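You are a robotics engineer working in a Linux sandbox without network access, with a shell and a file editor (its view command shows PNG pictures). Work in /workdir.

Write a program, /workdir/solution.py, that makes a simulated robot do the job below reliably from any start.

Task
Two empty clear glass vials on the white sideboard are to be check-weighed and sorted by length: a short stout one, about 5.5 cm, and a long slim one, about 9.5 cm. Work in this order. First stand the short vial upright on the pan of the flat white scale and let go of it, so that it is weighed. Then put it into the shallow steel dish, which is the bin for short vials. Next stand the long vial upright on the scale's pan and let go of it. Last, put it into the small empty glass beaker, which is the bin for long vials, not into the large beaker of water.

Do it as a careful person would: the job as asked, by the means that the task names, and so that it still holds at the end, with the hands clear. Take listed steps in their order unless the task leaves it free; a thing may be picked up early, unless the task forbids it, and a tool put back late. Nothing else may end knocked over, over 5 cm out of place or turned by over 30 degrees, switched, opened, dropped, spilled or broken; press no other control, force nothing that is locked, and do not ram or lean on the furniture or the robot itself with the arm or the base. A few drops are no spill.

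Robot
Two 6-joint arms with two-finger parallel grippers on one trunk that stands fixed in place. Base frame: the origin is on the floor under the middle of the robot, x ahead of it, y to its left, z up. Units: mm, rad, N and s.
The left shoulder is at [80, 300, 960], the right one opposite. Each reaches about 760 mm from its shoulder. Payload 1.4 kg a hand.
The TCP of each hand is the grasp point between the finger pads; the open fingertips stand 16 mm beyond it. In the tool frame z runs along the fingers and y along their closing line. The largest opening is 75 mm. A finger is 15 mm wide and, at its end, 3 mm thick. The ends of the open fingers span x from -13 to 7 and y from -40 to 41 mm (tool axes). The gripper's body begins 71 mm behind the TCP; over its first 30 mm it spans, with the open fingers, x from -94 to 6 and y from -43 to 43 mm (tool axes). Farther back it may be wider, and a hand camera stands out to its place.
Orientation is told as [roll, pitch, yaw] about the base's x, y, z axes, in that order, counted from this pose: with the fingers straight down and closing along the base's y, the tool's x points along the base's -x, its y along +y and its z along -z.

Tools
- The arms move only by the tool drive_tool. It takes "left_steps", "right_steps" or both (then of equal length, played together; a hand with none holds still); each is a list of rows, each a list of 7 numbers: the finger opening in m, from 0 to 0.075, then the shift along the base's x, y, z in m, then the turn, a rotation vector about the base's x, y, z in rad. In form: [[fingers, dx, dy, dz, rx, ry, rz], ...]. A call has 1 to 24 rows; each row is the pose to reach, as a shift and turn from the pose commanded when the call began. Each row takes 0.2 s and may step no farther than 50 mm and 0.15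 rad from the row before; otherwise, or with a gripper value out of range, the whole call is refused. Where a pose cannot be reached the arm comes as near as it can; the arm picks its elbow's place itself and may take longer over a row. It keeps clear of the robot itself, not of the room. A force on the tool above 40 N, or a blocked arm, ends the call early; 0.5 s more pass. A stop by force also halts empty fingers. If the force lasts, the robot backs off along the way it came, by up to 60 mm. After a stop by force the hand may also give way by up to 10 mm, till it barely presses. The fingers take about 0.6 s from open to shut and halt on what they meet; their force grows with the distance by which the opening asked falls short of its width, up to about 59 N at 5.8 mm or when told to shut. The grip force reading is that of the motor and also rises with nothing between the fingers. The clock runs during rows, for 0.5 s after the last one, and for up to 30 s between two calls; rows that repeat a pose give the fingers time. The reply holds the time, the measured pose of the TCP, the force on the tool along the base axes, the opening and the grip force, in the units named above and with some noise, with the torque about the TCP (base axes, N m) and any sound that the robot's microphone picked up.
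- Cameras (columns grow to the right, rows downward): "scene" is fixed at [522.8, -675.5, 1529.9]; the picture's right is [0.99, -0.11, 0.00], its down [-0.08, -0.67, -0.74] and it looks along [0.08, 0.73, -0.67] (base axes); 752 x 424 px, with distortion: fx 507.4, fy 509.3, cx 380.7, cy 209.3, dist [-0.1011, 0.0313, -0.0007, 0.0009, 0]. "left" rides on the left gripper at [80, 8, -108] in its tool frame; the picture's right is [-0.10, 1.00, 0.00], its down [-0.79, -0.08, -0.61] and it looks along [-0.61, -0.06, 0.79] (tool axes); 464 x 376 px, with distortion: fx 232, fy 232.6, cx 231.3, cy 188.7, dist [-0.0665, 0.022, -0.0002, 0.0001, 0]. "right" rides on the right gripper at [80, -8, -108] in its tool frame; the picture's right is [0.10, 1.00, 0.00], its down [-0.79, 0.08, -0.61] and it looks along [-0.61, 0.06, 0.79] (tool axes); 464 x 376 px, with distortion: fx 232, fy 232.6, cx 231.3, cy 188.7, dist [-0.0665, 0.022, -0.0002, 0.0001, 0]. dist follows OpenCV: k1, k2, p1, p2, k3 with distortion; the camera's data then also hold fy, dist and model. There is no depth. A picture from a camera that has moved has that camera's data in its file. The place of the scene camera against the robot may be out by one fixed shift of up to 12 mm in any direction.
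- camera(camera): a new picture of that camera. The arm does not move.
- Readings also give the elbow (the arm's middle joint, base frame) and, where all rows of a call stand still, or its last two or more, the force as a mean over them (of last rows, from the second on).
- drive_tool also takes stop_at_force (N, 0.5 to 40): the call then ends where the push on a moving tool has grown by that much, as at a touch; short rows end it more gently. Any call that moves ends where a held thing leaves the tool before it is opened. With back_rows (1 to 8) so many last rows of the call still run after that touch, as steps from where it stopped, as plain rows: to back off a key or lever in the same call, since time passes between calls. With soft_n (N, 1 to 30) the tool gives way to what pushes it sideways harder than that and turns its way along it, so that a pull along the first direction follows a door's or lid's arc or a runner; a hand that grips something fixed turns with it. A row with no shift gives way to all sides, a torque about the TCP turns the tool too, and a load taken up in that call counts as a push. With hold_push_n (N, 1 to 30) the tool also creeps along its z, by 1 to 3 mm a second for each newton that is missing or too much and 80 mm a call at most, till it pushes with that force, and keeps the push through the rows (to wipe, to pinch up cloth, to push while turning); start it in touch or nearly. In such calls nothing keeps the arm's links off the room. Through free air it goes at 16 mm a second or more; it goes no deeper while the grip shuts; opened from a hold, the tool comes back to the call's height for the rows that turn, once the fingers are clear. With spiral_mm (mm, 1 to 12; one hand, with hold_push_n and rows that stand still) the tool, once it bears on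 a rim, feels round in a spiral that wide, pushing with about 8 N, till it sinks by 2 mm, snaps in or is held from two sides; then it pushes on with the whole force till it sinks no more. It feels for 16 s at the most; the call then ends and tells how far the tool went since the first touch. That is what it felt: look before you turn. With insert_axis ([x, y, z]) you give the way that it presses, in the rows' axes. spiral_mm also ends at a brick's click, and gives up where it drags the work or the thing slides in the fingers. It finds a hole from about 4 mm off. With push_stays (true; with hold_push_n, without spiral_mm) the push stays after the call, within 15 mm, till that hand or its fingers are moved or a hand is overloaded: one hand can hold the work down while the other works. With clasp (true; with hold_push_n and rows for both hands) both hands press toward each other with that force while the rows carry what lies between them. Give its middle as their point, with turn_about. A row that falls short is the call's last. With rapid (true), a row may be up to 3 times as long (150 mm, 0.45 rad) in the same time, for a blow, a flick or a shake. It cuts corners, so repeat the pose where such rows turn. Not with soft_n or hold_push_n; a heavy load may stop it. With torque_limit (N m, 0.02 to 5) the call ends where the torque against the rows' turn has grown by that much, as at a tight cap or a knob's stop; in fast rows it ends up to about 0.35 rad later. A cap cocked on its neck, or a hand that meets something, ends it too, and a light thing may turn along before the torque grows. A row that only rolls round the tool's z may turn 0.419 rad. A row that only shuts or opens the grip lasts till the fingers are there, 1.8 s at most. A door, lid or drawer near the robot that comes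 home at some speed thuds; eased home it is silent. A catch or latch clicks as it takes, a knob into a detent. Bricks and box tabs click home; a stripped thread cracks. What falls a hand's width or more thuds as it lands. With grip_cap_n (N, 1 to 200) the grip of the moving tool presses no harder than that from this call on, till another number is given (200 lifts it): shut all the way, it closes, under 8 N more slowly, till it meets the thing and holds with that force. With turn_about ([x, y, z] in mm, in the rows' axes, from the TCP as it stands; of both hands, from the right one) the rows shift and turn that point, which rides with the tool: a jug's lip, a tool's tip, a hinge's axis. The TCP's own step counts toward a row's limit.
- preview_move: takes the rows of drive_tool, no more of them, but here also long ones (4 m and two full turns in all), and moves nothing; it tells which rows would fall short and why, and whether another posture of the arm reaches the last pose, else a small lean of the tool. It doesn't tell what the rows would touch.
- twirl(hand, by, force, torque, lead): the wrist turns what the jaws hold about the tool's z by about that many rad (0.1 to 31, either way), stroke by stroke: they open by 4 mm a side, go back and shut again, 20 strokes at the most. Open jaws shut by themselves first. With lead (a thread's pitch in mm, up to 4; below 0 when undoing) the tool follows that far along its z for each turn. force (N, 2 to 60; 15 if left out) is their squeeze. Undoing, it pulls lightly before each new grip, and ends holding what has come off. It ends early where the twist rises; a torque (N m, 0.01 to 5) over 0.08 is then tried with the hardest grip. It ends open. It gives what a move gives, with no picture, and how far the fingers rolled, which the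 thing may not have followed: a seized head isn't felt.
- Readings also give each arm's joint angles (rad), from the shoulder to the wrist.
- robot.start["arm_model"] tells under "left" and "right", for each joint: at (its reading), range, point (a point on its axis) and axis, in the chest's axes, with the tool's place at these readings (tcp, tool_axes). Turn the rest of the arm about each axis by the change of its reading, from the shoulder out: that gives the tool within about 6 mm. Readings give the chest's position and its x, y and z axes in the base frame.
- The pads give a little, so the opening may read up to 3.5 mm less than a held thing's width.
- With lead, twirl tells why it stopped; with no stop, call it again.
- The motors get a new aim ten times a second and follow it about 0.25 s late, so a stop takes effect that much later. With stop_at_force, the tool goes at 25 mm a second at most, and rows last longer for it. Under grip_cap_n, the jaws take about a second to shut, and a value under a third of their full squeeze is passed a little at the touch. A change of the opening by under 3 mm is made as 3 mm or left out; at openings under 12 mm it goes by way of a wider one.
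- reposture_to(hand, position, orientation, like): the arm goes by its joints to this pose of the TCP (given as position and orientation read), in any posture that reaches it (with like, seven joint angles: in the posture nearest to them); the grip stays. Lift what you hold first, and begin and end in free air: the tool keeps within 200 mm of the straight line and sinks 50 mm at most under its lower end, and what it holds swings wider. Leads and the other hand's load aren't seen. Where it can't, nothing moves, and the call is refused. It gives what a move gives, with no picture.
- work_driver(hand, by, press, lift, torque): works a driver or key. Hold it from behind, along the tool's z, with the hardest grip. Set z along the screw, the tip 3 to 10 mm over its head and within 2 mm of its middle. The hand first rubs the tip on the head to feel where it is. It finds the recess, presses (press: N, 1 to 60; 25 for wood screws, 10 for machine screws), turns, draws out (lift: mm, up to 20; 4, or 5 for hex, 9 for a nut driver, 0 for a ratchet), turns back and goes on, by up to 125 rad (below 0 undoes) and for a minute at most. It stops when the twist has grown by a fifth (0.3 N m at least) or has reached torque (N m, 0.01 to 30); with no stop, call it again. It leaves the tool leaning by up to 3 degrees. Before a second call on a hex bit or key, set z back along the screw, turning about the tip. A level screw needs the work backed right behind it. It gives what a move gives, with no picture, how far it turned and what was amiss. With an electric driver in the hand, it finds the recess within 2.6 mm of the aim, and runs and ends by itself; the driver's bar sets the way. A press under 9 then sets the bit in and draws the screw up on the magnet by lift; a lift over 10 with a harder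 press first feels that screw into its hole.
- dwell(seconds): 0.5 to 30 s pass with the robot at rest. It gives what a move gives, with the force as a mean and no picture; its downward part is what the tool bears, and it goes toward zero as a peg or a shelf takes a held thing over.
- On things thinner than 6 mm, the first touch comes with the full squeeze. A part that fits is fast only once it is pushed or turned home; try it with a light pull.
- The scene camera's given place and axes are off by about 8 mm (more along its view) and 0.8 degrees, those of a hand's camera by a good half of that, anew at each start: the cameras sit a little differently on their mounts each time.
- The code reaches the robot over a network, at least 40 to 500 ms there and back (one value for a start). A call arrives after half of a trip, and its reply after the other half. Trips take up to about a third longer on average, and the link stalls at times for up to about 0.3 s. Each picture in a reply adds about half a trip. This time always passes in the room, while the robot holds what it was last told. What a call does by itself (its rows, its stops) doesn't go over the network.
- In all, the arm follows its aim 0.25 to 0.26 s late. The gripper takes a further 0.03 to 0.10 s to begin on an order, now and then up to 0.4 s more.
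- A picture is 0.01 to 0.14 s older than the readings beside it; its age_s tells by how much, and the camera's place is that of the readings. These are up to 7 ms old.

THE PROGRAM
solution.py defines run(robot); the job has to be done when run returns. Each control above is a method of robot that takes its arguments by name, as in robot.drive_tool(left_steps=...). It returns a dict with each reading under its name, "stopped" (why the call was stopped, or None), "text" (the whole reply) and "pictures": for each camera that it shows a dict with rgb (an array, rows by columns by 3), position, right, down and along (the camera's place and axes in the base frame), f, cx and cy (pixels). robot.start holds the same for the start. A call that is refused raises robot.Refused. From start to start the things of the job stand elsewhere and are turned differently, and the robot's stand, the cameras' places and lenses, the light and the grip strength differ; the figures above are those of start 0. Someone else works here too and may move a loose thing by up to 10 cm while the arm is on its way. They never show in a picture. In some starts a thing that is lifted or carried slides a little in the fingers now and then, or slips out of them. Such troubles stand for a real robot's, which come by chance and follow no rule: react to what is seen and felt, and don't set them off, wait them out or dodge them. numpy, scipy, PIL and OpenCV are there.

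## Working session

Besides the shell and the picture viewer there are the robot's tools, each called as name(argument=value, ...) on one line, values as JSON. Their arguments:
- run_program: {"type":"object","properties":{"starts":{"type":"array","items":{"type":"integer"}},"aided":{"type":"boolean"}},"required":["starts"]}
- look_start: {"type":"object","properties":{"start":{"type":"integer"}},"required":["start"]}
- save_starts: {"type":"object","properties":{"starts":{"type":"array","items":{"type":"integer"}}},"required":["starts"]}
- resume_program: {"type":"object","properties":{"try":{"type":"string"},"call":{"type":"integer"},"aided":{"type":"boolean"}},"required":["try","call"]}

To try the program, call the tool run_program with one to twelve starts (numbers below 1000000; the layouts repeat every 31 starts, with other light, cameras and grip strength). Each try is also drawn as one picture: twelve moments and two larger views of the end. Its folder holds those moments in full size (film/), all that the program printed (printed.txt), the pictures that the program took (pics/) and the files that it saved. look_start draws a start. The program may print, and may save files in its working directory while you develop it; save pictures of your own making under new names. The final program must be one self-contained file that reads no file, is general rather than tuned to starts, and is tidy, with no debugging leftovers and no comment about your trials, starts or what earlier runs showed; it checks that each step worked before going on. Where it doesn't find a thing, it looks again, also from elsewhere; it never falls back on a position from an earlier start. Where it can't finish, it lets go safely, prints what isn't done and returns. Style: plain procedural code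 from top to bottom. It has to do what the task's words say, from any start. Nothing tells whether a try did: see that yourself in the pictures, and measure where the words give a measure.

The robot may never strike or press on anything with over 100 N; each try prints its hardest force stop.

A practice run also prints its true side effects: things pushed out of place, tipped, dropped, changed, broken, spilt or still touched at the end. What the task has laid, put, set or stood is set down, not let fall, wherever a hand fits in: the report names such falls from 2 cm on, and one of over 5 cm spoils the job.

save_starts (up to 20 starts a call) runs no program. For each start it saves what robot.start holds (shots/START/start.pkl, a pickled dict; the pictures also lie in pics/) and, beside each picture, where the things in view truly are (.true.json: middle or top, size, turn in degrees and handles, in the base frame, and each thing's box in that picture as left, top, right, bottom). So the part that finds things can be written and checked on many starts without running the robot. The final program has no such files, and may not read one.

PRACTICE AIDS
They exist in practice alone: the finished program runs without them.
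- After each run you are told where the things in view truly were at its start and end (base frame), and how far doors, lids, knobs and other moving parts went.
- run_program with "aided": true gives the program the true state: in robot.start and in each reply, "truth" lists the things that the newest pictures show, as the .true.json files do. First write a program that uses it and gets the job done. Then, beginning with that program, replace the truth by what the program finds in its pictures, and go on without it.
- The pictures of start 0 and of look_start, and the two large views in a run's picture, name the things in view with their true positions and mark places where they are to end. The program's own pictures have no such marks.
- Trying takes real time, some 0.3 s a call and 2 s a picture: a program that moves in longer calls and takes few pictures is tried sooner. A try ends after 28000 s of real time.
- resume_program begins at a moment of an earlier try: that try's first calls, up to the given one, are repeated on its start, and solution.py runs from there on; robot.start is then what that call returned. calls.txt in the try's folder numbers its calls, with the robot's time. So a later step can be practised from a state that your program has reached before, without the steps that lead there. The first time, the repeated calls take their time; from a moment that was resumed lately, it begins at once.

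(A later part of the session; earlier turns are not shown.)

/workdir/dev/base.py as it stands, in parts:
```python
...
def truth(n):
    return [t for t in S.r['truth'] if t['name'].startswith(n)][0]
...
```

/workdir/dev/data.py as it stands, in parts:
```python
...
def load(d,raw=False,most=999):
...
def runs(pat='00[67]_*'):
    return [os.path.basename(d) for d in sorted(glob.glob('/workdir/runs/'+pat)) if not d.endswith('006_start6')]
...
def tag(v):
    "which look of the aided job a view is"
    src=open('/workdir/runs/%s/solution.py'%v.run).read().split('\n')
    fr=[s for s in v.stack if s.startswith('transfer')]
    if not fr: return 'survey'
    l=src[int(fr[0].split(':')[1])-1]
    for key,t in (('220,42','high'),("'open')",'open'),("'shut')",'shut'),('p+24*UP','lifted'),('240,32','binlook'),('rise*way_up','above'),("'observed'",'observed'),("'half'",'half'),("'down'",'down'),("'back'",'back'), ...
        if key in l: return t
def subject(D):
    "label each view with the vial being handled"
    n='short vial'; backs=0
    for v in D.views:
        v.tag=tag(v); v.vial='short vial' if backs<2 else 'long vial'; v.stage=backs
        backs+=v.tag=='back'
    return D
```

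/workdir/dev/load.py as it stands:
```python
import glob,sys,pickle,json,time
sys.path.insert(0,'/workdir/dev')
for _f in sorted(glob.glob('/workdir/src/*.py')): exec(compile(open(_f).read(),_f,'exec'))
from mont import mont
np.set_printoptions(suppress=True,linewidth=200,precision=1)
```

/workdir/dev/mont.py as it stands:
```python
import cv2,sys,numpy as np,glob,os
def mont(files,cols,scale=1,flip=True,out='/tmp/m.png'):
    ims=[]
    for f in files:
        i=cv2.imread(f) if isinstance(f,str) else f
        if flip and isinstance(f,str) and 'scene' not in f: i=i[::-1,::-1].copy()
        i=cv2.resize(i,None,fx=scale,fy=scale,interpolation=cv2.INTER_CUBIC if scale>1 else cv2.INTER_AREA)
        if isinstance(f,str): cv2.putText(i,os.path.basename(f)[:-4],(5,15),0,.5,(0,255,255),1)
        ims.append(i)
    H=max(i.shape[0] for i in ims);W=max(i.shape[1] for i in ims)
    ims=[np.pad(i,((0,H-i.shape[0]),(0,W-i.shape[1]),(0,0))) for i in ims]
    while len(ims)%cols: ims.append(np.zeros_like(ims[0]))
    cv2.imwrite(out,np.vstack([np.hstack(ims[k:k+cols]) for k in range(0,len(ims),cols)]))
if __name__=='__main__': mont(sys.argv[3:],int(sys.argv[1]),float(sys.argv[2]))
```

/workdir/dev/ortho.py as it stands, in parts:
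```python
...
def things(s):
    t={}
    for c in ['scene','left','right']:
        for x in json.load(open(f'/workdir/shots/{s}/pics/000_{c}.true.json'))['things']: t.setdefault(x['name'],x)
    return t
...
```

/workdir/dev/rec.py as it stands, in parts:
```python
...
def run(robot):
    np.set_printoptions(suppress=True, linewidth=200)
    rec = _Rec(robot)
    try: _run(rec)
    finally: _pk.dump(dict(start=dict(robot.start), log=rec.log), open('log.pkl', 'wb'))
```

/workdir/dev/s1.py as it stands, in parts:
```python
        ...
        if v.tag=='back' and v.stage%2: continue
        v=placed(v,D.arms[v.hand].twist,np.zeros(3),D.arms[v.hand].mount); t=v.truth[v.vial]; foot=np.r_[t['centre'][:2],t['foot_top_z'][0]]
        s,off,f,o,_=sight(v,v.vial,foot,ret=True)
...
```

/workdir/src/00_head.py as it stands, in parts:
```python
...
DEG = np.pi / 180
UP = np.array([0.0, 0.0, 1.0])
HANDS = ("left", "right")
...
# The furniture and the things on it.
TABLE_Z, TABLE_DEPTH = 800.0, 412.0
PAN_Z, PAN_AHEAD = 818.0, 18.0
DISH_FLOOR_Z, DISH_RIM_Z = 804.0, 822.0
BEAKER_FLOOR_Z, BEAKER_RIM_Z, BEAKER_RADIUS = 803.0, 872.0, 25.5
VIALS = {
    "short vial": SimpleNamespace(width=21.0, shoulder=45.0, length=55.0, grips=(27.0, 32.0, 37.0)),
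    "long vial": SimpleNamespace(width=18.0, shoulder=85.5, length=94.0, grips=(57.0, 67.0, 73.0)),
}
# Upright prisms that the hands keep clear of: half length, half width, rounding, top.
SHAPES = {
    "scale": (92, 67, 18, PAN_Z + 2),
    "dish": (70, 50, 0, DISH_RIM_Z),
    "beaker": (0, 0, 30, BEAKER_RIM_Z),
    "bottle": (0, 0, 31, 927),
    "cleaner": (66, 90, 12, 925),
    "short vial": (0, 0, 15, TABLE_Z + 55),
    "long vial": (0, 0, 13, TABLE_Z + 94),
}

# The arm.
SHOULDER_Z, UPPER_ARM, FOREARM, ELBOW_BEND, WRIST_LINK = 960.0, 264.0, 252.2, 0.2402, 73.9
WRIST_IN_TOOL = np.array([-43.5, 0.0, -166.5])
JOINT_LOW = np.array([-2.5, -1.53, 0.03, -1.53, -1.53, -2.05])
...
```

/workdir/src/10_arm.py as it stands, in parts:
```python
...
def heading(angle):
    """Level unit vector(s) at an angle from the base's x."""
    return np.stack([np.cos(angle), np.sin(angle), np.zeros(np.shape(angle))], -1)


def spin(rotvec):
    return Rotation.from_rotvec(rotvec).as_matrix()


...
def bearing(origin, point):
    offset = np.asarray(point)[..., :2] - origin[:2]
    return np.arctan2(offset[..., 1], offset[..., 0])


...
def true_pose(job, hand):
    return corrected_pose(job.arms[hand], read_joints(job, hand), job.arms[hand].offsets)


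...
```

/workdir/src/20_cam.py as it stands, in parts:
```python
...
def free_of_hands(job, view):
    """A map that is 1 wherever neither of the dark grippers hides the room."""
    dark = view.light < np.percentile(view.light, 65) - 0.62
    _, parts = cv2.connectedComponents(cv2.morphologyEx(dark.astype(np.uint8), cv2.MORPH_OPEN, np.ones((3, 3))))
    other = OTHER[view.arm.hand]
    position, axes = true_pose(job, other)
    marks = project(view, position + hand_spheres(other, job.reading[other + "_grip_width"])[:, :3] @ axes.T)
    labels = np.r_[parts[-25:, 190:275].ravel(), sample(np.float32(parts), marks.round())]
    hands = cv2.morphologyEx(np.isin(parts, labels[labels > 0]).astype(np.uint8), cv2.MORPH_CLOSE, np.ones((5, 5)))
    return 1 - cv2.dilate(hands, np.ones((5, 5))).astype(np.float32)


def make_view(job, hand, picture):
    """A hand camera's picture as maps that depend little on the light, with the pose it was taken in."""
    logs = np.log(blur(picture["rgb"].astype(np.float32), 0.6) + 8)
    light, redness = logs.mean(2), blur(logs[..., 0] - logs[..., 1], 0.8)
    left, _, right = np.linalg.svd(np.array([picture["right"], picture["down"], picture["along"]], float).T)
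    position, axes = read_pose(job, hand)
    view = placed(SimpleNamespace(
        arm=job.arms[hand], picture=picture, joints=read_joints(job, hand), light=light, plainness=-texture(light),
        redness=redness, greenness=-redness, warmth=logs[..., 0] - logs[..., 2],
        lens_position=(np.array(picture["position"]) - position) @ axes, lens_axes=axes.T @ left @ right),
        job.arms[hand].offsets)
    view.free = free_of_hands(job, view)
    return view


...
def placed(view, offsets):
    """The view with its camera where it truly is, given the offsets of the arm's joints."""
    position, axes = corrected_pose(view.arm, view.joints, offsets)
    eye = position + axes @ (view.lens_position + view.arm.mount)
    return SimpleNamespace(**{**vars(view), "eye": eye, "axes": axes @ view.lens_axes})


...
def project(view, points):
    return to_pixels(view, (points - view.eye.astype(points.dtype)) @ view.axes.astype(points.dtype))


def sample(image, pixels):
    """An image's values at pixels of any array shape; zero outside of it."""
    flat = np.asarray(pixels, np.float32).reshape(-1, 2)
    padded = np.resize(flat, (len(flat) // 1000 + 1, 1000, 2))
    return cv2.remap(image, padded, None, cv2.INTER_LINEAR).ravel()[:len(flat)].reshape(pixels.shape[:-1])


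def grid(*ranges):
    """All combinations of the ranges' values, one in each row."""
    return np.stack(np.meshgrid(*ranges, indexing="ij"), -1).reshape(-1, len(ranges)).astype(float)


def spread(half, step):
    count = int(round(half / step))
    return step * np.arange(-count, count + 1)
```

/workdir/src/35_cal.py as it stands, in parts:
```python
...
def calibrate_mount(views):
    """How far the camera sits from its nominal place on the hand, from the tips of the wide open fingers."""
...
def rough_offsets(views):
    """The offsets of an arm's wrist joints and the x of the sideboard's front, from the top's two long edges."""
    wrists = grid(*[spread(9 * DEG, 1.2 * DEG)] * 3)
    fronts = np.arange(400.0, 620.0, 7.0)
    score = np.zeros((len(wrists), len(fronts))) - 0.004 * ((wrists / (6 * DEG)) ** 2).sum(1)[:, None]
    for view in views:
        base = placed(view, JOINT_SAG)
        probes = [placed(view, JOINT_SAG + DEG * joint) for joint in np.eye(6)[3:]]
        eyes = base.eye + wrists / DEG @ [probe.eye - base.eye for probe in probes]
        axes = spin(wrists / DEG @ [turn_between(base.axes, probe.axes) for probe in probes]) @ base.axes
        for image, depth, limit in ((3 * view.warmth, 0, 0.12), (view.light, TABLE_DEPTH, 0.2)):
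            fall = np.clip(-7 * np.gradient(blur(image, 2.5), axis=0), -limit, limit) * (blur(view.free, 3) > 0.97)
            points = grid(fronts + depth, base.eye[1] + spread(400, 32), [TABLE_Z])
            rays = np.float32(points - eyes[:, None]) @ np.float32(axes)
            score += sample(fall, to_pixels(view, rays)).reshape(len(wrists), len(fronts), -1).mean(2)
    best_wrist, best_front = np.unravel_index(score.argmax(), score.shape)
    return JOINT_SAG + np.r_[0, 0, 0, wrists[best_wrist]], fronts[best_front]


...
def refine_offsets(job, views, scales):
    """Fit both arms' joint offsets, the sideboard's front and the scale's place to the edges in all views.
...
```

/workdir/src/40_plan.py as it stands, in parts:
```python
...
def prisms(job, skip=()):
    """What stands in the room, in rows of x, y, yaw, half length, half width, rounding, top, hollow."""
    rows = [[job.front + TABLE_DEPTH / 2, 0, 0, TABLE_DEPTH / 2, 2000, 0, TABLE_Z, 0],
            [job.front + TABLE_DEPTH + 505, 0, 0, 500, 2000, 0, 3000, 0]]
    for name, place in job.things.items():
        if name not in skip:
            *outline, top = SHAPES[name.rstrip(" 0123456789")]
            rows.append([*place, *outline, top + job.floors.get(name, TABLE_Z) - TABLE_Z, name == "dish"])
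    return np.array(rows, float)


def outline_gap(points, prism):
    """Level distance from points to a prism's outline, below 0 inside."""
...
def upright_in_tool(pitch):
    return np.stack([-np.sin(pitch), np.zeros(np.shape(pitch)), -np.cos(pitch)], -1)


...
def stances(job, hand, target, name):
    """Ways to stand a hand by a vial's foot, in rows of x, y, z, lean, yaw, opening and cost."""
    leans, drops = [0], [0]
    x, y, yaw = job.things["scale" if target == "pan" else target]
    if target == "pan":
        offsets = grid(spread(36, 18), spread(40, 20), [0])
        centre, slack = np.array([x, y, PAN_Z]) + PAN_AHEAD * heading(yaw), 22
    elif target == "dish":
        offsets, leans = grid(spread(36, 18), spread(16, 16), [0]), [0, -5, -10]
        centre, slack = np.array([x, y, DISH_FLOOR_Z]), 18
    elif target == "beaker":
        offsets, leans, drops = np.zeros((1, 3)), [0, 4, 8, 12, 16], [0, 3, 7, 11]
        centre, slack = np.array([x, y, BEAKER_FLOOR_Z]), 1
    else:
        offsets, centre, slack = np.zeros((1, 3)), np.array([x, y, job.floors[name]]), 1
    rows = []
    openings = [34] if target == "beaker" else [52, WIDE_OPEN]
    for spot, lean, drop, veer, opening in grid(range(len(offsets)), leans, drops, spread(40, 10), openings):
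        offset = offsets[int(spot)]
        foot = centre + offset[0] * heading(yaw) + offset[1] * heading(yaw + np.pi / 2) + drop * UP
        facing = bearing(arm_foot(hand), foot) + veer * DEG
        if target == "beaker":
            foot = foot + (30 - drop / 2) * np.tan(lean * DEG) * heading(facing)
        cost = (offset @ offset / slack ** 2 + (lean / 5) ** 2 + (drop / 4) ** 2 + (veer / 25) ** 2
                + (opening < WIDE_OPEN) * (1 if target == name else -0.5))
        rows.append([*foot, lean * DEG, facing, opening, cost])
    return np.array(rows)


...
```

```bash
cd /workdir && cp -r src dev/old2 && python3 - <<'E'
p='src/00_head.py'; s=open(p).read()
s=s.replace('''grips=(57.0, 67.0, 73.0)''','''grips=(57.0, 67.0)''')
a=s.index('SHAPES = {'); b=s.index('# The arm.')
s=s[:a]+'''SHAPES = {
    "scale": (92, 67, 18, PAN_Z + 2),
    "cleaner": (66, 90, 12, 925),
    "bottle": (0, 0, 31, 927),
    "second bottle": (0, 0, 31, 927),
    "large beaker": (0, 0, 47, 925),
    "dish": (70, 50, 0, DISH_RIM_Z),
    "beaker": (0, 0, 30, BEAKER_RIM_Z),
    "long vial": (0, 0, 13, TABLE_Z + 94),
    "short vial": (0, 0, 15, TABLE_Z + 55),
}

'''+s[b:]
s=s.replace('''TABLE_Z, TABLE_DEPTH = 800.0, 412.0
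''','''TABLE_Z, TABLE_DEPTH = 800.0, 412.0
FRONT_NEAREST, FRONT_FARTHEST = 400.0, 620.0  # the range in which the sideboard's front edge is sought
''')
open(p,'w').write(s)
p='src/35_cal.py'; s=open(p).read()
s=s.replace("np.arange(400.0, 620.0, 7.0)","np.arange(FRONT_NEAREST, FRONT_FARTHEST, 7.0)")
s+='''

def calibrate(job, views):
    """Calibrate both arms on the sideboard's edges and the scale.  Tells whether the scale was found."""
    fronts = []
    for arm in job.arms.values():
        arm.offsets, front = rough_offsets([view for view in views if view.arm is arm])
        fronts.append(front)
    job.front = np.mean(fronts)
    views = [placed(view, view.arm.offsets) for view in views]
    finds = [search(job, [view], "scale", job.front + np.arange(100, 320, 3), spread(360, 3)) for view in views]
    sure = [place for place, score in finds if score > looks("scale").sure]
    if len(sure) < 2:
        return False
    scale = job.things["scale"] = np.median(sure, 0)
    refine_offsets(job, views, [place if np.linalg.norm(place - scale) < 30 else scale for place, _ in finds])
    return True
'''
open(p,'w').write(s)
E
cat > src/30_find.py <<'E'
# ---------------------------------------------------------------- finding things by their outlines

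def outline(rows, image, soft, calm=0.5, blunt=1.0, standing=False):
    """An outline whose inside is lower in one of a view's images by 'soft' or more, and whose outside is calm.

    A row holds a point, its outward normal and its weight.  'blunt' widens the tolerance.
    With 'standing', the outline follows the thing's foot where that is turned toward the camera.
    """
    rows = np.array(rows, np.float32)
    return SimpleNamespace(points=rows[:, :3], normals=rows[:, 3:6], weights=rows[:, 6] / rows[:, 6].sum(),
                           image=image, soft=soft, calm=calm, blunt=blunt, standing=standing)


def rectangle_rows(half_length, half_width, height, count, x=0.0):
    shares = np.linspace(-0.8, 0.8, count)
    return [row for side in (-1, 1) for share in shares
            for row in ([x + side * half_length, share * half_width, height, side, 0, 0, 1],
                        [x + share * half_length, side * half_width, height, 0, side, 0, 1])]


def side_rows(radius, heights, weight=1.0):
    return [[0, side * radius, height, 0, side, 0, weight] for side in (-1, 1) for height in heights]


def end_rows(radius, height, shares, way, weight=1.0):
    """Points on the upper (way 1) or the lower (way -1) arc of a column's silhouette."""
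    return [[way * radius * np.sqrt(1 - share ** 2), side * share * radius, height, 0.6 * way, 0, 0.8 * way, weight]
            for side in (-1, 1) for share in shares]


def column_rows(radius, bottom, top):
    return (side_rows(radius, np.linspace(bottom + 3, top - 3, 7))
            + end_rows(radius, top, (0.2, 0.6), 1) + end_rows(radius, bottom, (0.2, 0.6), -1))


def vial_rows(vial, radius):
    return (side_rows(radius, np.linspace(8, vial.shoulder - 2, 8), 1.25)
            + end_rows(radius, vial.shoulder + 1, (0.7, 0.88), 1, 1.5) + end_rows(radius, 1, (0.45,), -1, 0.5)
            + side_rows(5, vial.length - np.array([0, 3])) + end_rows(5, vial.length + 1, (0.4,), 1, 1.5))


def looks(name, close=False):
    """How a thing looks: its cues, each a list of outlines of which the best counts.

    With them come the step of a search for it and the score from which a find is sure.  Heights count from
    what the thing stands on.  The outlines of round things are silhouettes, with x away from the camera.
    """
    if name in VIALS:
        # A square vial is wider when a corner faces the camera.  The room that it refracts makes it busy and warm.
        vial = VIALS[name]
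        widths = vial.width * np.array([1.02, 1.2, 1.38] if close else [1.2])
        body = column_rows(0.55 * vial.width, 2, vial.length - 3)
        cues, step, sure = [[outline(vial_rows(vial, width / 2), "light", 0.06) for width in widths],
                            [outline(body, "plainness", 0.012, blunt=2.4)],
                            [outline(body, "greenness", 0.03, blunt=2.4)]], 4, 0.18
    elif name == "scale":
        turns = heading(np.arange(8) * np.pi / 4)
        button = np.c_[[-86, -55, 19.7] + 9.5 * turns, turns, np.ones(8)]
        cues, step, sure = [[outline(rectangle_rows(12, 30, 18.3, 3, -85), "redness", 0.06, 0.3, 1.5)],
                            [outline(button, "light", 0.6, 0.3, 1.5)]], 3, 0.4
    else:
        shape, step, sure = {
            "dish": (outline(rectangle_rows(70, 50, DISH_RIM_Z - TABLE_Z, 6), "light", 0.15, 0.6, standing=True), 7, 0.3),
            "beaker": (outline(column_rows(BEAKER_RADIUS, 0, BEAKER_RIM_Z - TABLE_Z), "redness", 0.04), 5, 0.22),
            "large beaker": (outline(column_rows(43, 0, 120), "redness", 0.04), 7, 0.15),
            "bottle": (outline(column_rows(20, 109, 127), "light", 0.8, 0.3), 6, 0.2),
            "cleaner": (outline(rectangle_rows(62, 88, 120, 5), "redness", 0.4, 0.3), 10, 0.2),
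        }[name.replace("second ", "")]
        cues = [[shape]]
    return SimpleNamespace(cues=cues, step=step, sure=sure, round=name not in ("scale", "dish", "cleaner"))


def match(view, shape, feet, frames, reach):
    """For an outline stood at many places: how clearly it shows, and what share of it is in sight.

    'frames' holds its axes at each place, in rows, and 'reach' the tolerance there in pixels.
    """
    local = shape.points.copy()
    local[:, 0] *= np.sign((view.eye - feet.mean(0)) @ frames[0, 2] - local[:, 2])
    points, normals = feet[:, None] + local @ frames, shape.normals @ frames
    if shape.standing:
        points[..., 2] = np.where(((points - view.eye) * normals).sum(-1) < 0, feet[:, 2:], points[..., 2])
    pixels = project(view, points)
    outward = project(view, points + normals) - pixels
    outward *= shape.blunt * reach[:, None, None] / np.maximum(np.linalg.norm(outward, axis=-1, keepdims=True), 1e-6)
    probes = [pixels + steps * outward for steps in (-0.7, 1.0, 2.6)]
    inside, outside, beyond = (sample(getattr(view, shape.image), probe) for probe in probes)
    seen = (sample(view.free, probes[0]) > 0.99) & (sample(view.free, probes[2]) > 0.99)
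    clear = np.tanh((outside - inside) / shape.soft) - shape.calm * np.tanh(abs(beyond - outside) / shape.soft)
    return (clear * seen) @ shape.weights, seen @ shape.weights


def clarity(view, name, feet, step, yaw=0.0, up=UP):
    """How clearly a thing shows at each of many places a step apart, and what share of it is in sight."""
    thing, rays = looks(name, close=step <= 2), feet - view.eye
    side = np.cross(up, rays if thing.round else np.tile(heading(yaw), (len(feet), 1)))
    side /= np.linalg.norm(side, axis=1, keepdims=True)
    frames = np.float32(np.stack([np.cross(side, up), side, np.tile(up, (len(feet), 1))], 1))
    reach = np.float32(np.maximum(1.3, view.picture["f"] * max(1.4, 0.7 * step) / np.linalg.norm(rays, axis=1)))
    return np.mean([np.max([match(view, shape, np.float32(feet), frames, reach) for shape in cue], 0)
                    for cue in thing.cues], 0)


def prism_of(job, name):
    return np.r_[job.things[name], SHAPES[name]]


def floor_at(job, points):
    """The height of what a vial would stand on at given places."""
    floors = np.full(np.shape(points)[:-1], TABLE_Z)
    for name, floor in (("scale", PAN_Z), ("dish", DISH_FLOOR_Z), ("beaker", BEAKER_FLOOR_Z)):
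        if name in job.things:
            floors = np.where(outline_gap(points, prism_of(job, name)) < 0, floor, floors)
    return floors


def barred(job, name, feet):
    """Which places a thing cannot stand at, for the other things that are known."""
    taken = np.zeros(len(feet), bool)
    for other in job.things.keys() - {name} - (set() if name in VIALS else VIALS.keys()):
        gap = outline_gap(feet, prism_of(job, other))
        inside = gap < min(SHAPES[name][:2]) + SHAPES[name][2] - 10
        if name in VIALS and other == "dish":
            inside &= gap > -8
        elif name in VIALS and other == "scale":
            inside &= (gap > -8) | ((feet - prism_of(job, other)[:3]) @ heading(job.things[other][2]) < -55)
        taken |= inside
    return taken


def search(job, views, name, xs, ys, yaws=(0.0,)):
    """Where on a grid the views agree best on an upright thing: its x, y and yaw, and how clear it is there."""
    feet = grid(xs, ys, [TABLE_Z])
    if name in VIALS:
        feet[:, 2] = floor_at(job, feet)
    taken, best = barred(job, name, feet), (None, -np.inf)
    for yaw in yaws:
        scores = np.array([clarity(view, name, feet, xs[1] - xs[0], yaw) for view in views])
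        clear = scores[:, 0].reshape(-1, len(xs), len(ys))
        if len(views) > 1:
            clear = (clear + ndimage.maximum_filter(clear, (1, 3, 3))) / 2
        total = np.where(taken, -1, clear.sum(0).ravel() / (0.7 * scores[:, 1].sum(0) + 0.3 * len(views)))
        if total.max() > best[1]:
            best = (np.r_[feet[total.argmax(), :2], yaw], total.max())
    return best


def possible_yaws(name):
    return np.arange(0, 180, 9) * DEG if name == "dish" else (0.0,)


def find(job, views, name):
    """Seek a thing all over the sideboard.  Tells whether it was found."""
    thing = looks(name)
    place, score = search(job, views, name, job.front + np.arange(0, TABLE_DEPTH - 15, thing.step),
                          spread(700, thing.step), possible_yaws(name))
    if score > thing.sure:
        job.things[name] = place
    return score > thing.sure


def relocate(job, views, name):
    """Seek a thing at and around its last place, as it may have been moved.  Tells whether it was found."""
    thing, last, finds = looks(name), job.things[name], []
    around, _ = search(job, views, name, last[0] + spread(125, thing.step), last[1] + spread(125, thing.step),
                       possible_yaws(name))
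    for (x, y, yaw), doubt in ((last, 0), (around, 0.05)):
        place, score = search(job, views, name, x + spread(13.5, 1.5), y + spread(13.5, 1.5),
                              (0.0,) if thing.round else yaw + spread(8 * DEG, 2 * DEG))
        finds.append((score - doubt, place))
    score, place = max(finds, key=lambda found: found[0])
    if score > thing.sure:
        job.things[name] = place
    return score > thing.sure


def sight(job, view, name):
    """From a level look at a vial close by: how far it stands aside of its place, or None if it is not there."""
    foot = foot_of(job, name)
    shifts = grid([0], spread(12, 0.75), spread(6, 1.5)) @ spin(bearing(view.eye, foot) * UP).T
    clear, seen = clarity(view, name, foot + shifts, 1)
    scores = clear / (0.7 * seen + 0.3) - 0.0003 * (shifts ** 2).sum(1)
    return shifts[scores.argmax()] * [1, 1, 0] if scores.max() > looks(name).sure else None


def foot_of(job, name):
    return np.r_[job.things[name][:2], floor_at(job, job.things[name])]


def measure_hold(job, held, own, beside):
    """Fit the vial's place and lean in the fingers to the hand's own view and to a view from the side.

    Gives the shift by which the side view's camera has to be moved to agree with the hand.
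    """
    position, axes = true_pose(job, held.hand)
    heights, aheads = np.arange(10, VIALS[held.name].shoulder + 10, 1.5), spread(15, 1.5)
    slack = spread(7.5, 1.5)
    slack_cost = 0.0008 * (slack[:, None] ** 2 + slack ** 2)
    places, best = grid(heights, aheads), None
    for lean in spread(36 * DEG, 2 * DEG):
        plane = np.array([-upright_in_tool(held.pitch + lean), upright_in_tool(held.pitch + lean - np.pi / 2)])
        feet = places @ plane
        own_map, side_map = (clarity(view, held.name, position + feet @ axes.T, 1.5, up=axes @ -plane[0])[0]
                             .reshape(len(heights), len(aheads)) for view in (own, beside))
        slid = np.linalg.norm(places - plane @ (held.foot + (held.foot @ upright_in_tool(held.pitch))
                                                * (-plane[0] - upright_in_tool(held.pitch))), axis=1)
        doubt = DOUBT * (2 - np.exp(-(lean / (5 * DEG)) ** 2) - np.exp(-(slid / 5) ** 2))
        scores = (own_map + ndimage.grey_dilation(side_map, structure=-slack_cost)).ravel() - doubt
        if best is None or scores.max() > best[0]:
            best = (scores.max(), lean, feet[scores.argmax()])
    return best
E
python3 - <<'E'
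p='/workdir/src/40_plan.py'; s=open(p).read()
s=s.replace('''    for name, place in job.things.items():
        if name not in skip:
            *outline, top = SHAPES[name.rstrip(" 0123456789")]
            rows.append([*place, *outline, top + job.floors.get(name, TABLE_Z) - TABLE_Z, name == "dish"])
''','''    for name in job.things:
        if name not in skip:
            rows.append([*prism_of(job, name), name == "dish"])
            if name in VIALS:
                rows[-1][6] += foot_of(job, name)[2] - TABLE_Z
''')
s=s.replace("np.array([x, y, job.floors[name]]), 1","foot_of(job, name), 1")
open(p,'w').write(s)
E
cat > /tmp/c2.py <<'E'
exec(open('/workdir/dev/data.py').read())
_s=search
def search(*a,**k):
    global LAST
    LAST=_s(*a,**k); return LAST
for d in runs()[int(sys.argv[1])::2]:
    D=load(d,True,4); job=SimpleNamespace(arms=D.arms,things={}); V=D.views; line=d[9:].ljust(2); t0=time.time()
    for h in HANDS: D.arms[h].mount=calibrate_mount([D.first[h],[v for v in V if v.hand==h][0]])
    ok=calibrate(job,V); V=[placed(v,v.arm.offsets) for v in V]; line+=' %s %.0fs'%(ok,time.time()-t0)
    s=np.array(V[0].truth['scale']['centre'][:2])
    T={n:(np.array(t['centre'][:2]),t['yaw']) for n,t in V[3].truth.items()}; T['cleaner']=(s+[20,470],0); T['bottle']=T['second bottle']=(s+[50,-370],0); T['large beaker']=(s+[-30,660],0)
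    for n in list(SHAPES)[1:]:
        find(job,V,n); p,c=LAST
        line+=' |%s %s %.0f'%(n[:2],(p[:2]-T[n][0]).round().astype(int),100*c)
    print(line,'%.0fs'%(time.time()-t0),flush=True)
E
(OMP_NUM_THREADS=1 python3 /tmp/c2.py 0 > /tmp/o0 2>&1 & OMP_NUM_THREADS=1 python3 /tmp/c2.py 1 > /tmp/o1 2>&1; wait); cat /tmp/o0 /tmp/o1
```

```text
0  True 2s |cl [-1  0] 19 |bo [  5 -50] 48 |se [-1 52] 46 |la [2 6] 13 |di [3 1] 54 |be [-1  0] 34 |lo [3 1] 43 |sh [0 1] 48 6s
10 True 1s |cl [-2  0] 15 |bo [  4 -52] 44 |se [ 4 50] 30 |la [  85 -135] 15 |di [-9  1] 44 |be [0 0] 34 |lo [-1  2] 44 |sh [1 1] 39 6s
18 True 2s |cl [-1  0] 18 |bo [  5 -50] 44 |se [ 5 52] 25 |la [9 6] 22 |di [-9 -6] 43 |be [ 0 -1] 31 |lo [0 2] 47 |sh [ 0 -2] 41 7s
26 True 2s |cl [-1  0] 15 |bo [ -1 -46] 54 |se [ 5 50] 36 |la [ 9 12] 18 |di [2 2] 65 |be [ 3 -2] 32 |lo [1 1] 41 |sh [4 0] 49 7s
4  True 2s |cl [0 0] 18 |bo [  6 -52] 57 |se [ 6 50] 37 |la [  87 -135] 18 |di [-3 -1] 38 |be [ 5 -2] 31 |lo [ 5 -1] 54 |sh [2 1] 54 7s
7  True 2s |cl [0 0] 17 |bo [  6 -50] 53 |se [ 6 52] 48 |la [10  6] 15 |di [-4 -1] 45 |be [1 0] 35 |lo [ 4 -1] 36 |sh [2 0] 48 7s
9  True 2s |cl [0 0] 17 |bo [  6 -52] 51 |se [ 6 50] 31 |la [  87 -135] 17 |di [2 1] 66 |be [4 0] 35 |lo [1 1] 26 |sh [ 1 -2] 46 6s
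1  True 2s |cl [0 0] 12 |bo [ 6 48] 52 |se [  0 -42] 38 |la [3 4] 16 |di [-3  3] 37 |be [2 2] 34 |lo [ 6 -1] 55 |sh [3 1] 48 6s
11 True 1s |cl [-1  0] 14 |bo [ -1 -48] 53 |se [-1 48] 43 |la [2 4] 15 |di [ 0 -5] 49 |be [ 4 -3] 36 |lo [ 3 -1] 47 |sh [ 5 -3] 43 6s
19 True 2s |cl [-2  0] 12 |bo [  4 -52] 57 |se [ 4 44] 36 |la [  85 -135] 15 |di [-6 -4] 47 |be [ 3 -3] 30 |lo [ 0 -2] 54 |sh [0 0] 57 7s
30 True 2s |cl [0 0] 19 |bo [ 0 52] 50 |se [  6 -50] 49 |la [10  6] 16 |di [ 3 -2] 54 |be [ 3 -3] 34 |lo [3 1] 48 |sh [3 1] 54 7s
6  True 2s |cl [-1  0] 13 |bo [-1 48] 49 |se [  5 -54] 42 |la [2 4] 19 |di [2 1] 46 |be [ 3 -3] 32 |lo [ 1 -2] 49 |sh [ 2 -1] 45 7s
8  True 2s |cl [-1  0] 16 |bo [  5 -52] 53 |se [ 5 44] 38 |la [  86 -135] 16 |di [ 0 -1] 57 |be [2 1] 35 |lo [1 0] 54 |sh [1 0] 32 7s
```

```bash
cd /workdir && cat > /tmp/c7.py <<'E'
exec(open('/workdir/dev/data.py').read())
Ds=[load(d,False,4) for d in runs()[::2]]
def sc(shape,off,rnd,step):
    global looks
    looks=lambda n,close=False:SimpleNamespace(cues=[[shape]],round=rnd)
    out=[]
    for D in Ds:
        s=np.array(D.views[0].truth['scale']['centre'][:2])+off
        p,c=search(SimpleNamespace(things={}),D.views,'cleaner',s[0]+spread(3*step,step)+1,s[1]+spread(3*step,step)+2); out.append([100*c,*(p[:2]-s)])
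    return np.array(out)
R=[]
for hl in(46,52,58,64):
  for hw in(76,82,88):
    for soft in(0.12,0.25):
        o=sc(outline(rectangle_rows(hl,hw,120,5),'redness',soft,0.3,1.3),[20,470],False,7); R.append((o[:,0].mean(),hl,hw,soft,o.min(0)[0],o.mean(0)))
for r in sorted(R,key=lambda r:-r[0])[:4]: print(r)
R=[]
for r in(38,41,44):
  for top in(60,75,90,105,122):
        o=sc(outline(column_rows(r,0,top),'redness',0.04,0.5,1.3),[-30,660],True,7); R.append((o[:,0].mean(),r,top,o.min(0)[0],o.mean(0)))
for r in sorted(R,key=lambda r:-r[0])[:4]: print(r)
E
python3 /tmp/c7.py
cat > /tmp/c8.py <<'E'
exec(open('/workdir/dev/data.py').read())
DOUBT=float(sys.argv[2])
for d in runs()[int(sys.argv[1])::2]:
    D=subject(load(d)); line=d[9:].ljust(2); t0=time.time()
    for i,v in enumerate(D.views):
        if v.tag=='shut':
            job=SimpleNamespace(reading=v.reading,arms=D.arms); p,R=true_pose(job,v.hand); t=v.truth[v.vial]
            foot=(np.r_[t['centre'][:2],t['foot_top_z'][0]]-p)@R*[1,0,1]; pitch=np.arctan2(-R[2,0],-R[2,2]); hand=v.hand
        if v.tag=='observed':
            own=D.views[i-1]; job=SimpleNamespace(reading=v.reading,arms=D.arms); held=SimpleNamespace(name=v.vial,hand=hand,pitch=pitch,foot=foot)
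            s,lean,f=measure_hold(job,held,own,v); p,R=true_pose(job,hand); t=v.truth[v.vial]
            tilt=np.arctan2(-R[2,0],-R[2,2])-pitch-lean; up=R@upright_in_tool(pitch+lean); c=p+R@f+up*VIALS[v.vial].length/2
            e=(c-t['centre'])@spin((np.arctan2(R[1,1],R[0,1])-np.pi/2)*UP)
            line+=' |s%d %.2f lean%3.0f tilt%3.0f/%2d df%2.0f err%s'%(v.stage,s,lean/DEG,tilt/DEG,t['tilt'],np.linalg.norm(f-foot),e.round().astype(int))
    print(line,'%.0fs'%(time.time()-t0),flush=True)
E
(OMP_NUM_THREADS=1 python3 /tmp/c8.py 0 0 > /tmp/o0 2>&1 & OMP_NUM_THREADS=1 python3 /tmp/c8.py 1 0 > /tmp/o1 2>&1; wait); cat /tmp/o0 /tmp/o1
```

```text
(np.float64(40.13334328787668), 64, 88, 0.12, np.float64(33.945220947265625), array([40.1, -1. , -3. ]))
(np.float64(36.330447333199636), 58, 88, 0.12, np.float64(31.119596481323242), array([36.3, -2. , -3. ]))
(np.float64(33.86003793988909), 52, 88, 0.12, np.float64(25.512847900390625), array([33.9,  3. , -4. ]))
(np.float64(32.263732365199495), 46, 88, 0.12, np.float64(25.95899200439453), array([32.3, 10. , -3. ]))
(np.float64(30.58765983581543), 38, 90, np.float64(25.770599365234375), array([30.6, -5. , -6. ]))
(np.float64(27.340196881975448), 41, 75, np.float64(20.666824340820312), array([27.3,  1. ,  3. ]))
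(np.float64(27.09103230067662), 38, 75, np.float64(23.65657615661621), array([27.1,  1. ,  4. ]))
(np.float64(26.124866213117325), 38, 105, np.float64(22.274707794189453), array([26.1, -4. , -7. ]))
0  |s0 0.47 lean -4 tilt  4/ 0 df 6 err[-7  0 -5] |s2 0.49 lean  2 tilt -2/ 0 df 5 err[-1  2 -1] |s3 0.58 lean  0 tilt  8/ 9 df 8 err[-4  2 -1] 3s
10 |s0 0.40 lean -6 tilt  6/ 0 df 7 err[-9 -2 -3] |s2 0.52 lean  0 tilt -0/ 0 df 6 err[-2  2 -3] |s3 0.48 lean  0 tilt -0/ 1 df 7 err[-5 -2 -5] 2s
18 |s0 0.58 lean  2 tilt -2/ 1 df 4 err[-2 -2 -4] |s2 0.49 lean  0 tilt -0/ 1 df 8 err[-5 -1  0] |s3 0.55 lean  0 tilt  8/ 8 df 2 err[-1 -4 -1] 3s
26 |s0 0.27 lean 24 tilt-26/ 4 df21 err[-7 -2  4] |s2 0.42 lean-14 tilt 14/ 0 df 6 err[-3 -2 -2] |s3 0.51 lean  2 tilt -2/ 1 df 8 err[-9 -2 -1] 3s
4  |s0 0.47 lean-10 tilt 10/ 2 df 8 err[-3  0 -8] |s2 0.67 lean  0 tilt -2/ 1 df 8 err[-4  2  3] |s3 0.54 lean -2 tilt  2/ 1 df 6 err[-6 -2  5] 3s
7  |s0 0.35 lean 14 tilt-14/ 1 df 5 err[ 4 -1 -5] |s2 0.40 lean -4 tilt  5/ 0 df 4 err[-5 -3 -1] |s3 0.60 lean  4 tilt -0/ 3 df 9 err[-1 -3  2] 2s
9  |s0 0.40 lean  2 tilt -2/ 0 df 4 err[ 1 -2 -4] |s2 0.59 lean  0 tilt -1/ 1 df 5 err[ 0  1 -5] 1s
1  |s0 0.44 lean -2 tilt  3/ 1 df 3 err[-2  0  1] |s2 0.42 lean  2 tilt -3/ 1 df 9 err[-3  1  2] |s3 0.58 lean  2 tilt 14/16 df 7 err[-5 -3  0] 3s
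11 |s0 0.22 lean 16 tilt-16/ 1 df 9 err[ 3 -2 -6] |s2 0.43 lean  0 tilt -1/ 1 df 9 err[-6  1  2] |s3 0.56 lean  2 tilt  7/ 9 df10 err[-5  3 -5] 3s
19 |s0 0.55 lean -4 tilt  4/ 0 df 4 err[-5 -1 -4] |s2 0.54 lean  4 tilt -4/ 0 df 4 err[ 5  3 -4] |s3 0.60 lean  2 tilt 14/16 df 7 err[ 0  0 -6] 3s
30 |s0 0.69 lean -2 tilt  2/ 0 df 9 err[-7 -1 -3] |s2 0.55 lean  4 tilt -4/ 0 df 7 err[ 1  1 -2] |s3 0.69 lean  0 tilt  4/ 4 df 4 err[ 3  0 -5] 3s
6  |s0 0.38 lean  8 tilt -8/ 1 df13 err[-8 -2  4] |s2 0.51 lean  4 tilt -4/ 1 df10 err[-4  3  2] |s3 0.60 lean  4 tilt 12/16 df10 err[-4  1 -2] 2s
8  |s0 0.26 lean 18 tilt-18/ 1 df 6 err[14  0 -6] |s2 0.35 lean  0 tilt -1/ 1 df 7 err[-2  4  4] |s3 0.59 lean  0 tilt  4/ 5 df 6 err[-3  1 -2] 2s
```

```bash
cd /workdir && python3 - <<'E'
p='src/30_find.py'; s=open(p).read()
s=s.replace('''(outline(column_rows(43, 0, 120), "redness", 0.04), 7, 0.15)''','''(outline(column_rows(40, 0, 80), "redness", 0.04, blunt=1.3), 7, 0.2)''')
s=s.replace('''(outline(rectangle_rows(62, 88, 120, 5), "redness", 0.4, 0.3), 10, 0.2)''','''(outline(rectangle_rows(64, 88, 120, 5), "redness", 0.12, 0.3, 1.3), 7, 0.2)''')
open(p,'w').write(s)
E
cat > /tmp/pairs.py <<'E'
exec(open('/workdir/dev/data.py').read())
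P=[]
def slim(v):
    for k in('warmth','greenness','truth','allt','snap'): pass
    return v
for d in runs():
    D=subject(load(d))
    for i,v in enumerate(D.views):
        job=SimpleNamespace(reading=v.reading,arms=D.arms)
        if v.tag=='shut':
            p,R=true_pose(job,v.hand); t=v.truth[v.vial]; ref=v
            foot=(np.r_[t['centre'][:2],t['foot_top_z'][0]]-p)@R*[1,0,1]; pitch=np.arctan2(-R[2,0],-R[2,2]); hand=v.hand; c0=(np.array(t['centre'])-p)@R
        if v.tag in('observed','lifted','above','down','half','binlook') and v.reading[hand+'_grip_width']>10:
            p,R=true_pose(job,hand); t=v.truth[v.vial]
            keep=lambda v:SimpleNamespace(light=np.float16(v.light),free=np.uint8(v.free),eye=v.eye,axes=v.axes,picture={k:x for k,x in v.picture.items() if k!='rgb'})
            if not hasattr(ref,'kept'): ref.kept=keep(ref); ref.pose=true_pose(SimpleNamespace(reading=ref.reading,arms=D.arms),hand)
            P.append(SimpleNamespace(run=d,k=v.k,tag=v.tag,stage=v.stage,name=v.vial,ref=ref.kept,refpose=ref.pose,view=keep(v),p=p,R=R,foot=foot,pitch=pitch,truth=t,moved=(np.array(t['centre'])-p)@R-c0,width=v.reading[hand+'_grip_width']))
pickle.dump(P,open('/tmp/P.pkl','wb')); print(len(P))
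E
python3 /tmp/pairs.py
cat > /tmp/c9.py <<'E'
exec(open('/workdir/dev/load.py').read())
P=pickle.load(open('/tmp/P.pkl','rb'))
def fix(v): v.light=np.float32(v.light); v.free=np.float32(v.free); return v
def lean_of(e):
    v=fix(e.view); vial=VIALS[e.name]; grip=-e.foot@upright_in_tool(e.pitch); out=[]
    us=spread(30,0.6); hs=np.arange(-grip+1,-4,1.0)
    leans=spread(36*DEG,1*DEG)
    for lean in leans:
        up=e.R@upright_in_tool(e.pitch+lean); ah=e.R@upright_in_tool(e.pitch+lean-np.pi/2)
        px=project(v,e.p+hs[:,None,None]*up+us[:,None]*ah)
        L=sample(v.light,px); F=sample(v.free,px)>0.99
        g=np.tanh((L[:,2:]-L[:,:-2])/0.1)*(F[:,2:]&F[:,:-2]); n=(F[:,2:]&F[:,:-2]).sum(0)
        E=g.sum(0)**2/(n+4)
        out.append(ndimage.uniform_filter1d(E,int((1.2*vial.width+2)/0.6)))
    out=np.array(out); u=us[1:-1]; out[:,abs(u)>14]=0
    i,j=np.unravel_index(out.argmax(),out.shape); return leans[i],u[j],out.max(),out[abs(leans-leans[i])>8*DEG].max()
last=None
for e in P:
    if e.tag!='observed': continue
    if e.run!=last: print('\n'+e.run[9:].ljust(2),end=''); last=e.run
    l,u,s,s2=lean_of(e); print(' |s%d lean%3.0f tilt%3.0f/%2d u%3.0f %.2f/%.2f'%(e.stage,l/DEG,(np.arctan2(-e.R[2,0],-e.R[2,2])-e.pitch-l)/DEG,e.truth['tilt'],u,s,s2),end='')
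print()
# own camera: vertical gradient NCC against the picture at closing
res=[]
for e in P:
    if e.tag=='observed': continue
    vial=VIALS[e.name]; up=upright_in_tool(e.pitch); hs=np.arange(-6,vial.length+6,0.6); us=spread(0.5*e.width-2,0.8)
    def strip(v,p,R,pad):
        h=np.arange(-6-pad,vial.length+6+pad-1e-6,0.6)
        px=project(v,p+(e.foot+h[:,None,None]*up+us[:,None]*[0,1,0])@R.T)
        L=sample(v.light,px); F=sample(v.free,px)>0.99
        return np.float32(np.tanh((L[2:]-L[:-2])/0.1)*(F[2:]&F[:-2]))
    a=strip(fix(e.ref),*e.refpose,0); b=strip(fix(e.view),e.p,e.R,24)
    c=cv2.matchTemplate(b,a,cv2.TM_CCORR_NORMED).ravel(); sh=(np.arange(len(c))-40)*0.6
    res.append((e.run[9:],e.k,e.tag,e.stage,round(float(e.moved@up),1),round(float(sh[c.argmax()]),1),round(float(c.max()),2),round(float(c[abs(sh)<1.3].max()),2),round(float(c[abs(sh)>4].max()),2)))
ok=[r for r in res if abs(r[5])<1.3]; print(len(ok),len(res),'ncc at rest',np.percentile([r[7] for r in ok],[0,5,50]),'runner-up',np.percentile([r[8]/r[7] for r in ok],[50,95,100])*100)
for r in res:
    if abs(r[5])>=1.3 or r[7]<0.35: print(r)
E
python3 /tmp/c9.py
```

```text
229

0  |s0 lean  1 tilt -1/ 0 u  4 2.42/1.41 |s2 lean  0 tilt -0/ 0 u  4 5.76/2.32 |s3 lean  0 tilt  8/ 9 u  8 1.78/1.02
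1  |s0 lean -3 tilt  4/ 1 u  8 3.87/2.61 |s2 lean  0 tilt -1/ 1 u 13 8.57/0.98 |s3 lean  0 tilt 16/16 u 11 8.13/1.24
10 |s0 lean -4 tilt  4/ 0 u  8 1.79/1.52 |s2 lean  0 tilt -0/ 0 u  8 9.67/1.90 |s3 lean  0 tilt -0/ 1 u  3 6.51/2.94
11 |s0 lean  8 tilt -8/ 1 u 14 0.07/0.06 |s2 lean  1 tilt -2/ 1 u  7 7.24/1.18 |s3 lean  0 tilt  9/ 9 u -4 5.90/3.35
18 |s0 lean  0 tilt  0/ 1 u  4 3.89/1.24 |s2 lean  0 tilt -0/ 1 u  1 9.85/2.38 |s3 lean  1 tilt  7/ 8 u-14 7.34/1.74
19 |s0 lean  0 tilt -0/ 0 u  9 3.46/1.05 |s2 lean  0 tilt -0/ 0 u  1 10.57/1.64 |s3 lean  2 tilt 14/16 u  7 6.65/2.08
26 |s0 lean -7 tilt  5/ 4 u 14 0.80/0.59 |s2 lean -6 tilt  6/ 0 u 10 2.07/1.44 |s3 lean  2 tilt -2/ 1 u -3 8.95/4.06
30 |s0 lean -2 tilt  2/ 0 u  8 4.44/1.55 |s2 lean  1 tilt -1/ 0 u  4 12.39/1.42 |s3 lean  1 tilt  3/ 4 u  8 9.89/1.51
4  |s0 lean -3 tilt  3/ 2 u  4 2.06/1.49 |s2 lean -1 tilt -1/ 1 u  7 15.10/1.29 |s3 lean  0 tilt -0/ 1 u  3 15.03/2.57
6  |s0 lean  2 tilt -2/ 1 u  7 2.52/1.15 |s2 lean -1 tilt  1/ 1 u -1 7.40/1.56 |s3 lean  2 tilt 14/16 u  1 9.44/1.77
7  |s0 lean -5 tilt  5/ 1 u 14 1.21/1.14 |s2 lean -1 tilt  2/ 0 u  7 1.95/0.95 |s3 lean  3 tilt  1/ 3 u  1 1.58/0.95
8  |s0 lean  3 tilt -3/ 1 u  3 1.56/1.36 |s2 lean  0 tilt -1/ 1 u  1 5.42/1.77 |s3 lean  1 tilt  3/ 5 u 11 10.07/3.17
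9  |s0 lean  0 tilt -0/ 0 u -1 2.85/1.11 |s2 lean  0 tilt -1/ 1 u  2 13.07/1.30
178 191 ncc at rest [0.2 0.3 0.6] runner-up [22.1 54.3 95.5]
('0', 47, 'lifted', 1, -10.4, -6.0, 0.25, 0.1, 0.25)
('0', 49, 'binlook', 1, -10.3, 1.2, 0.19, 0.19, 0.15)
('0', 54, 'above', 1, -9.9, 0.6, 0.16, 0.16, 0.12)
('0', 63, 'down', 1, -9.4, -24.0, 0.12, 0.1, 0.12)
('0', 79, 'above', 2, -1.5, -1.8, 0.5, 0.43, 0.08)
('0', 87, 'down', 2, -1.0, -1.8, 0.55, 0.38, 0.06)
('0', 115, 'down', 3, 1.0, 0.0, 0.29, 0.29, 0.12)
('18', 50, 'above', 1, 0.2, 0.6, 0.31, 0.31, 0.2)
('18', 57, 'down', 1, 0.6, 0.6, 0.3, 0.3, 0.09)
('19', 50, 'binlook', 1, -0.4, -0.6, 0.33, 0.33, 0.13)
('19', 57, 'down', 1, 2.4, 0.0, 0.27, 0.27, 0.17)
('26', 21, 'lifted', 0, -1.4, 0.0, 0.34, 0.34, 0.19)
('26', 24, 'above', 0, -1.9, 0.0, 0.32, 0.32, 0.12)
('30', 54, 'down', 1, 1.4, -0.6, 0.34, 0.34, 0.15)
('4', 31, 'down', 0, -0.1, -1.8, 0.51, 0.41, 0.14)
('4', 51, 'above', 1, -1.3, -2.4, 0.41, 0.03, 0.11)
('4', 58, 'down', 1, -1.6, -3.0, 0.31, 0.11, 0.14)
('4', 79, 'above', 2, 0.2, -1.8, 0.29, 0.28, 0.15)
('4', 86, 'down', 2, 0.8, -0.6, 0.3, 0.3, 0.19)
('6', 20, 'lifted', 0, -1.4, -4.8, 0.26, 0.21, 0.26)
('6', 34, 'down', 0, -0.5, 0.0, 0.34, 0.34, 0.14)
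('6', 121, 'down', 3, 1.6, -6.6, 0.23, 0.01, 0.23)
('7', 53, 'above', 1, -2.3, 0.0, 0.26, 0.26, 0.12)
('7', 58, 'down', 1, -1.0, 0.0, 0.22, 0.22, 0.21)
('8', 23, 'above', 0, 0.9, -0.6, 0.32, 0.32, 0.3)
('9', 49, 'binlook', 1, -22.3, -15.6, 0.22, 0.07, 0.22)
('9', 51, 'above', 1, -21.3, -15.0, 0.25, 0.09, 0.25)
('9', 60, 'down', 1, -22.3, -22.8, 0.17, 0.09, 0.17)
```

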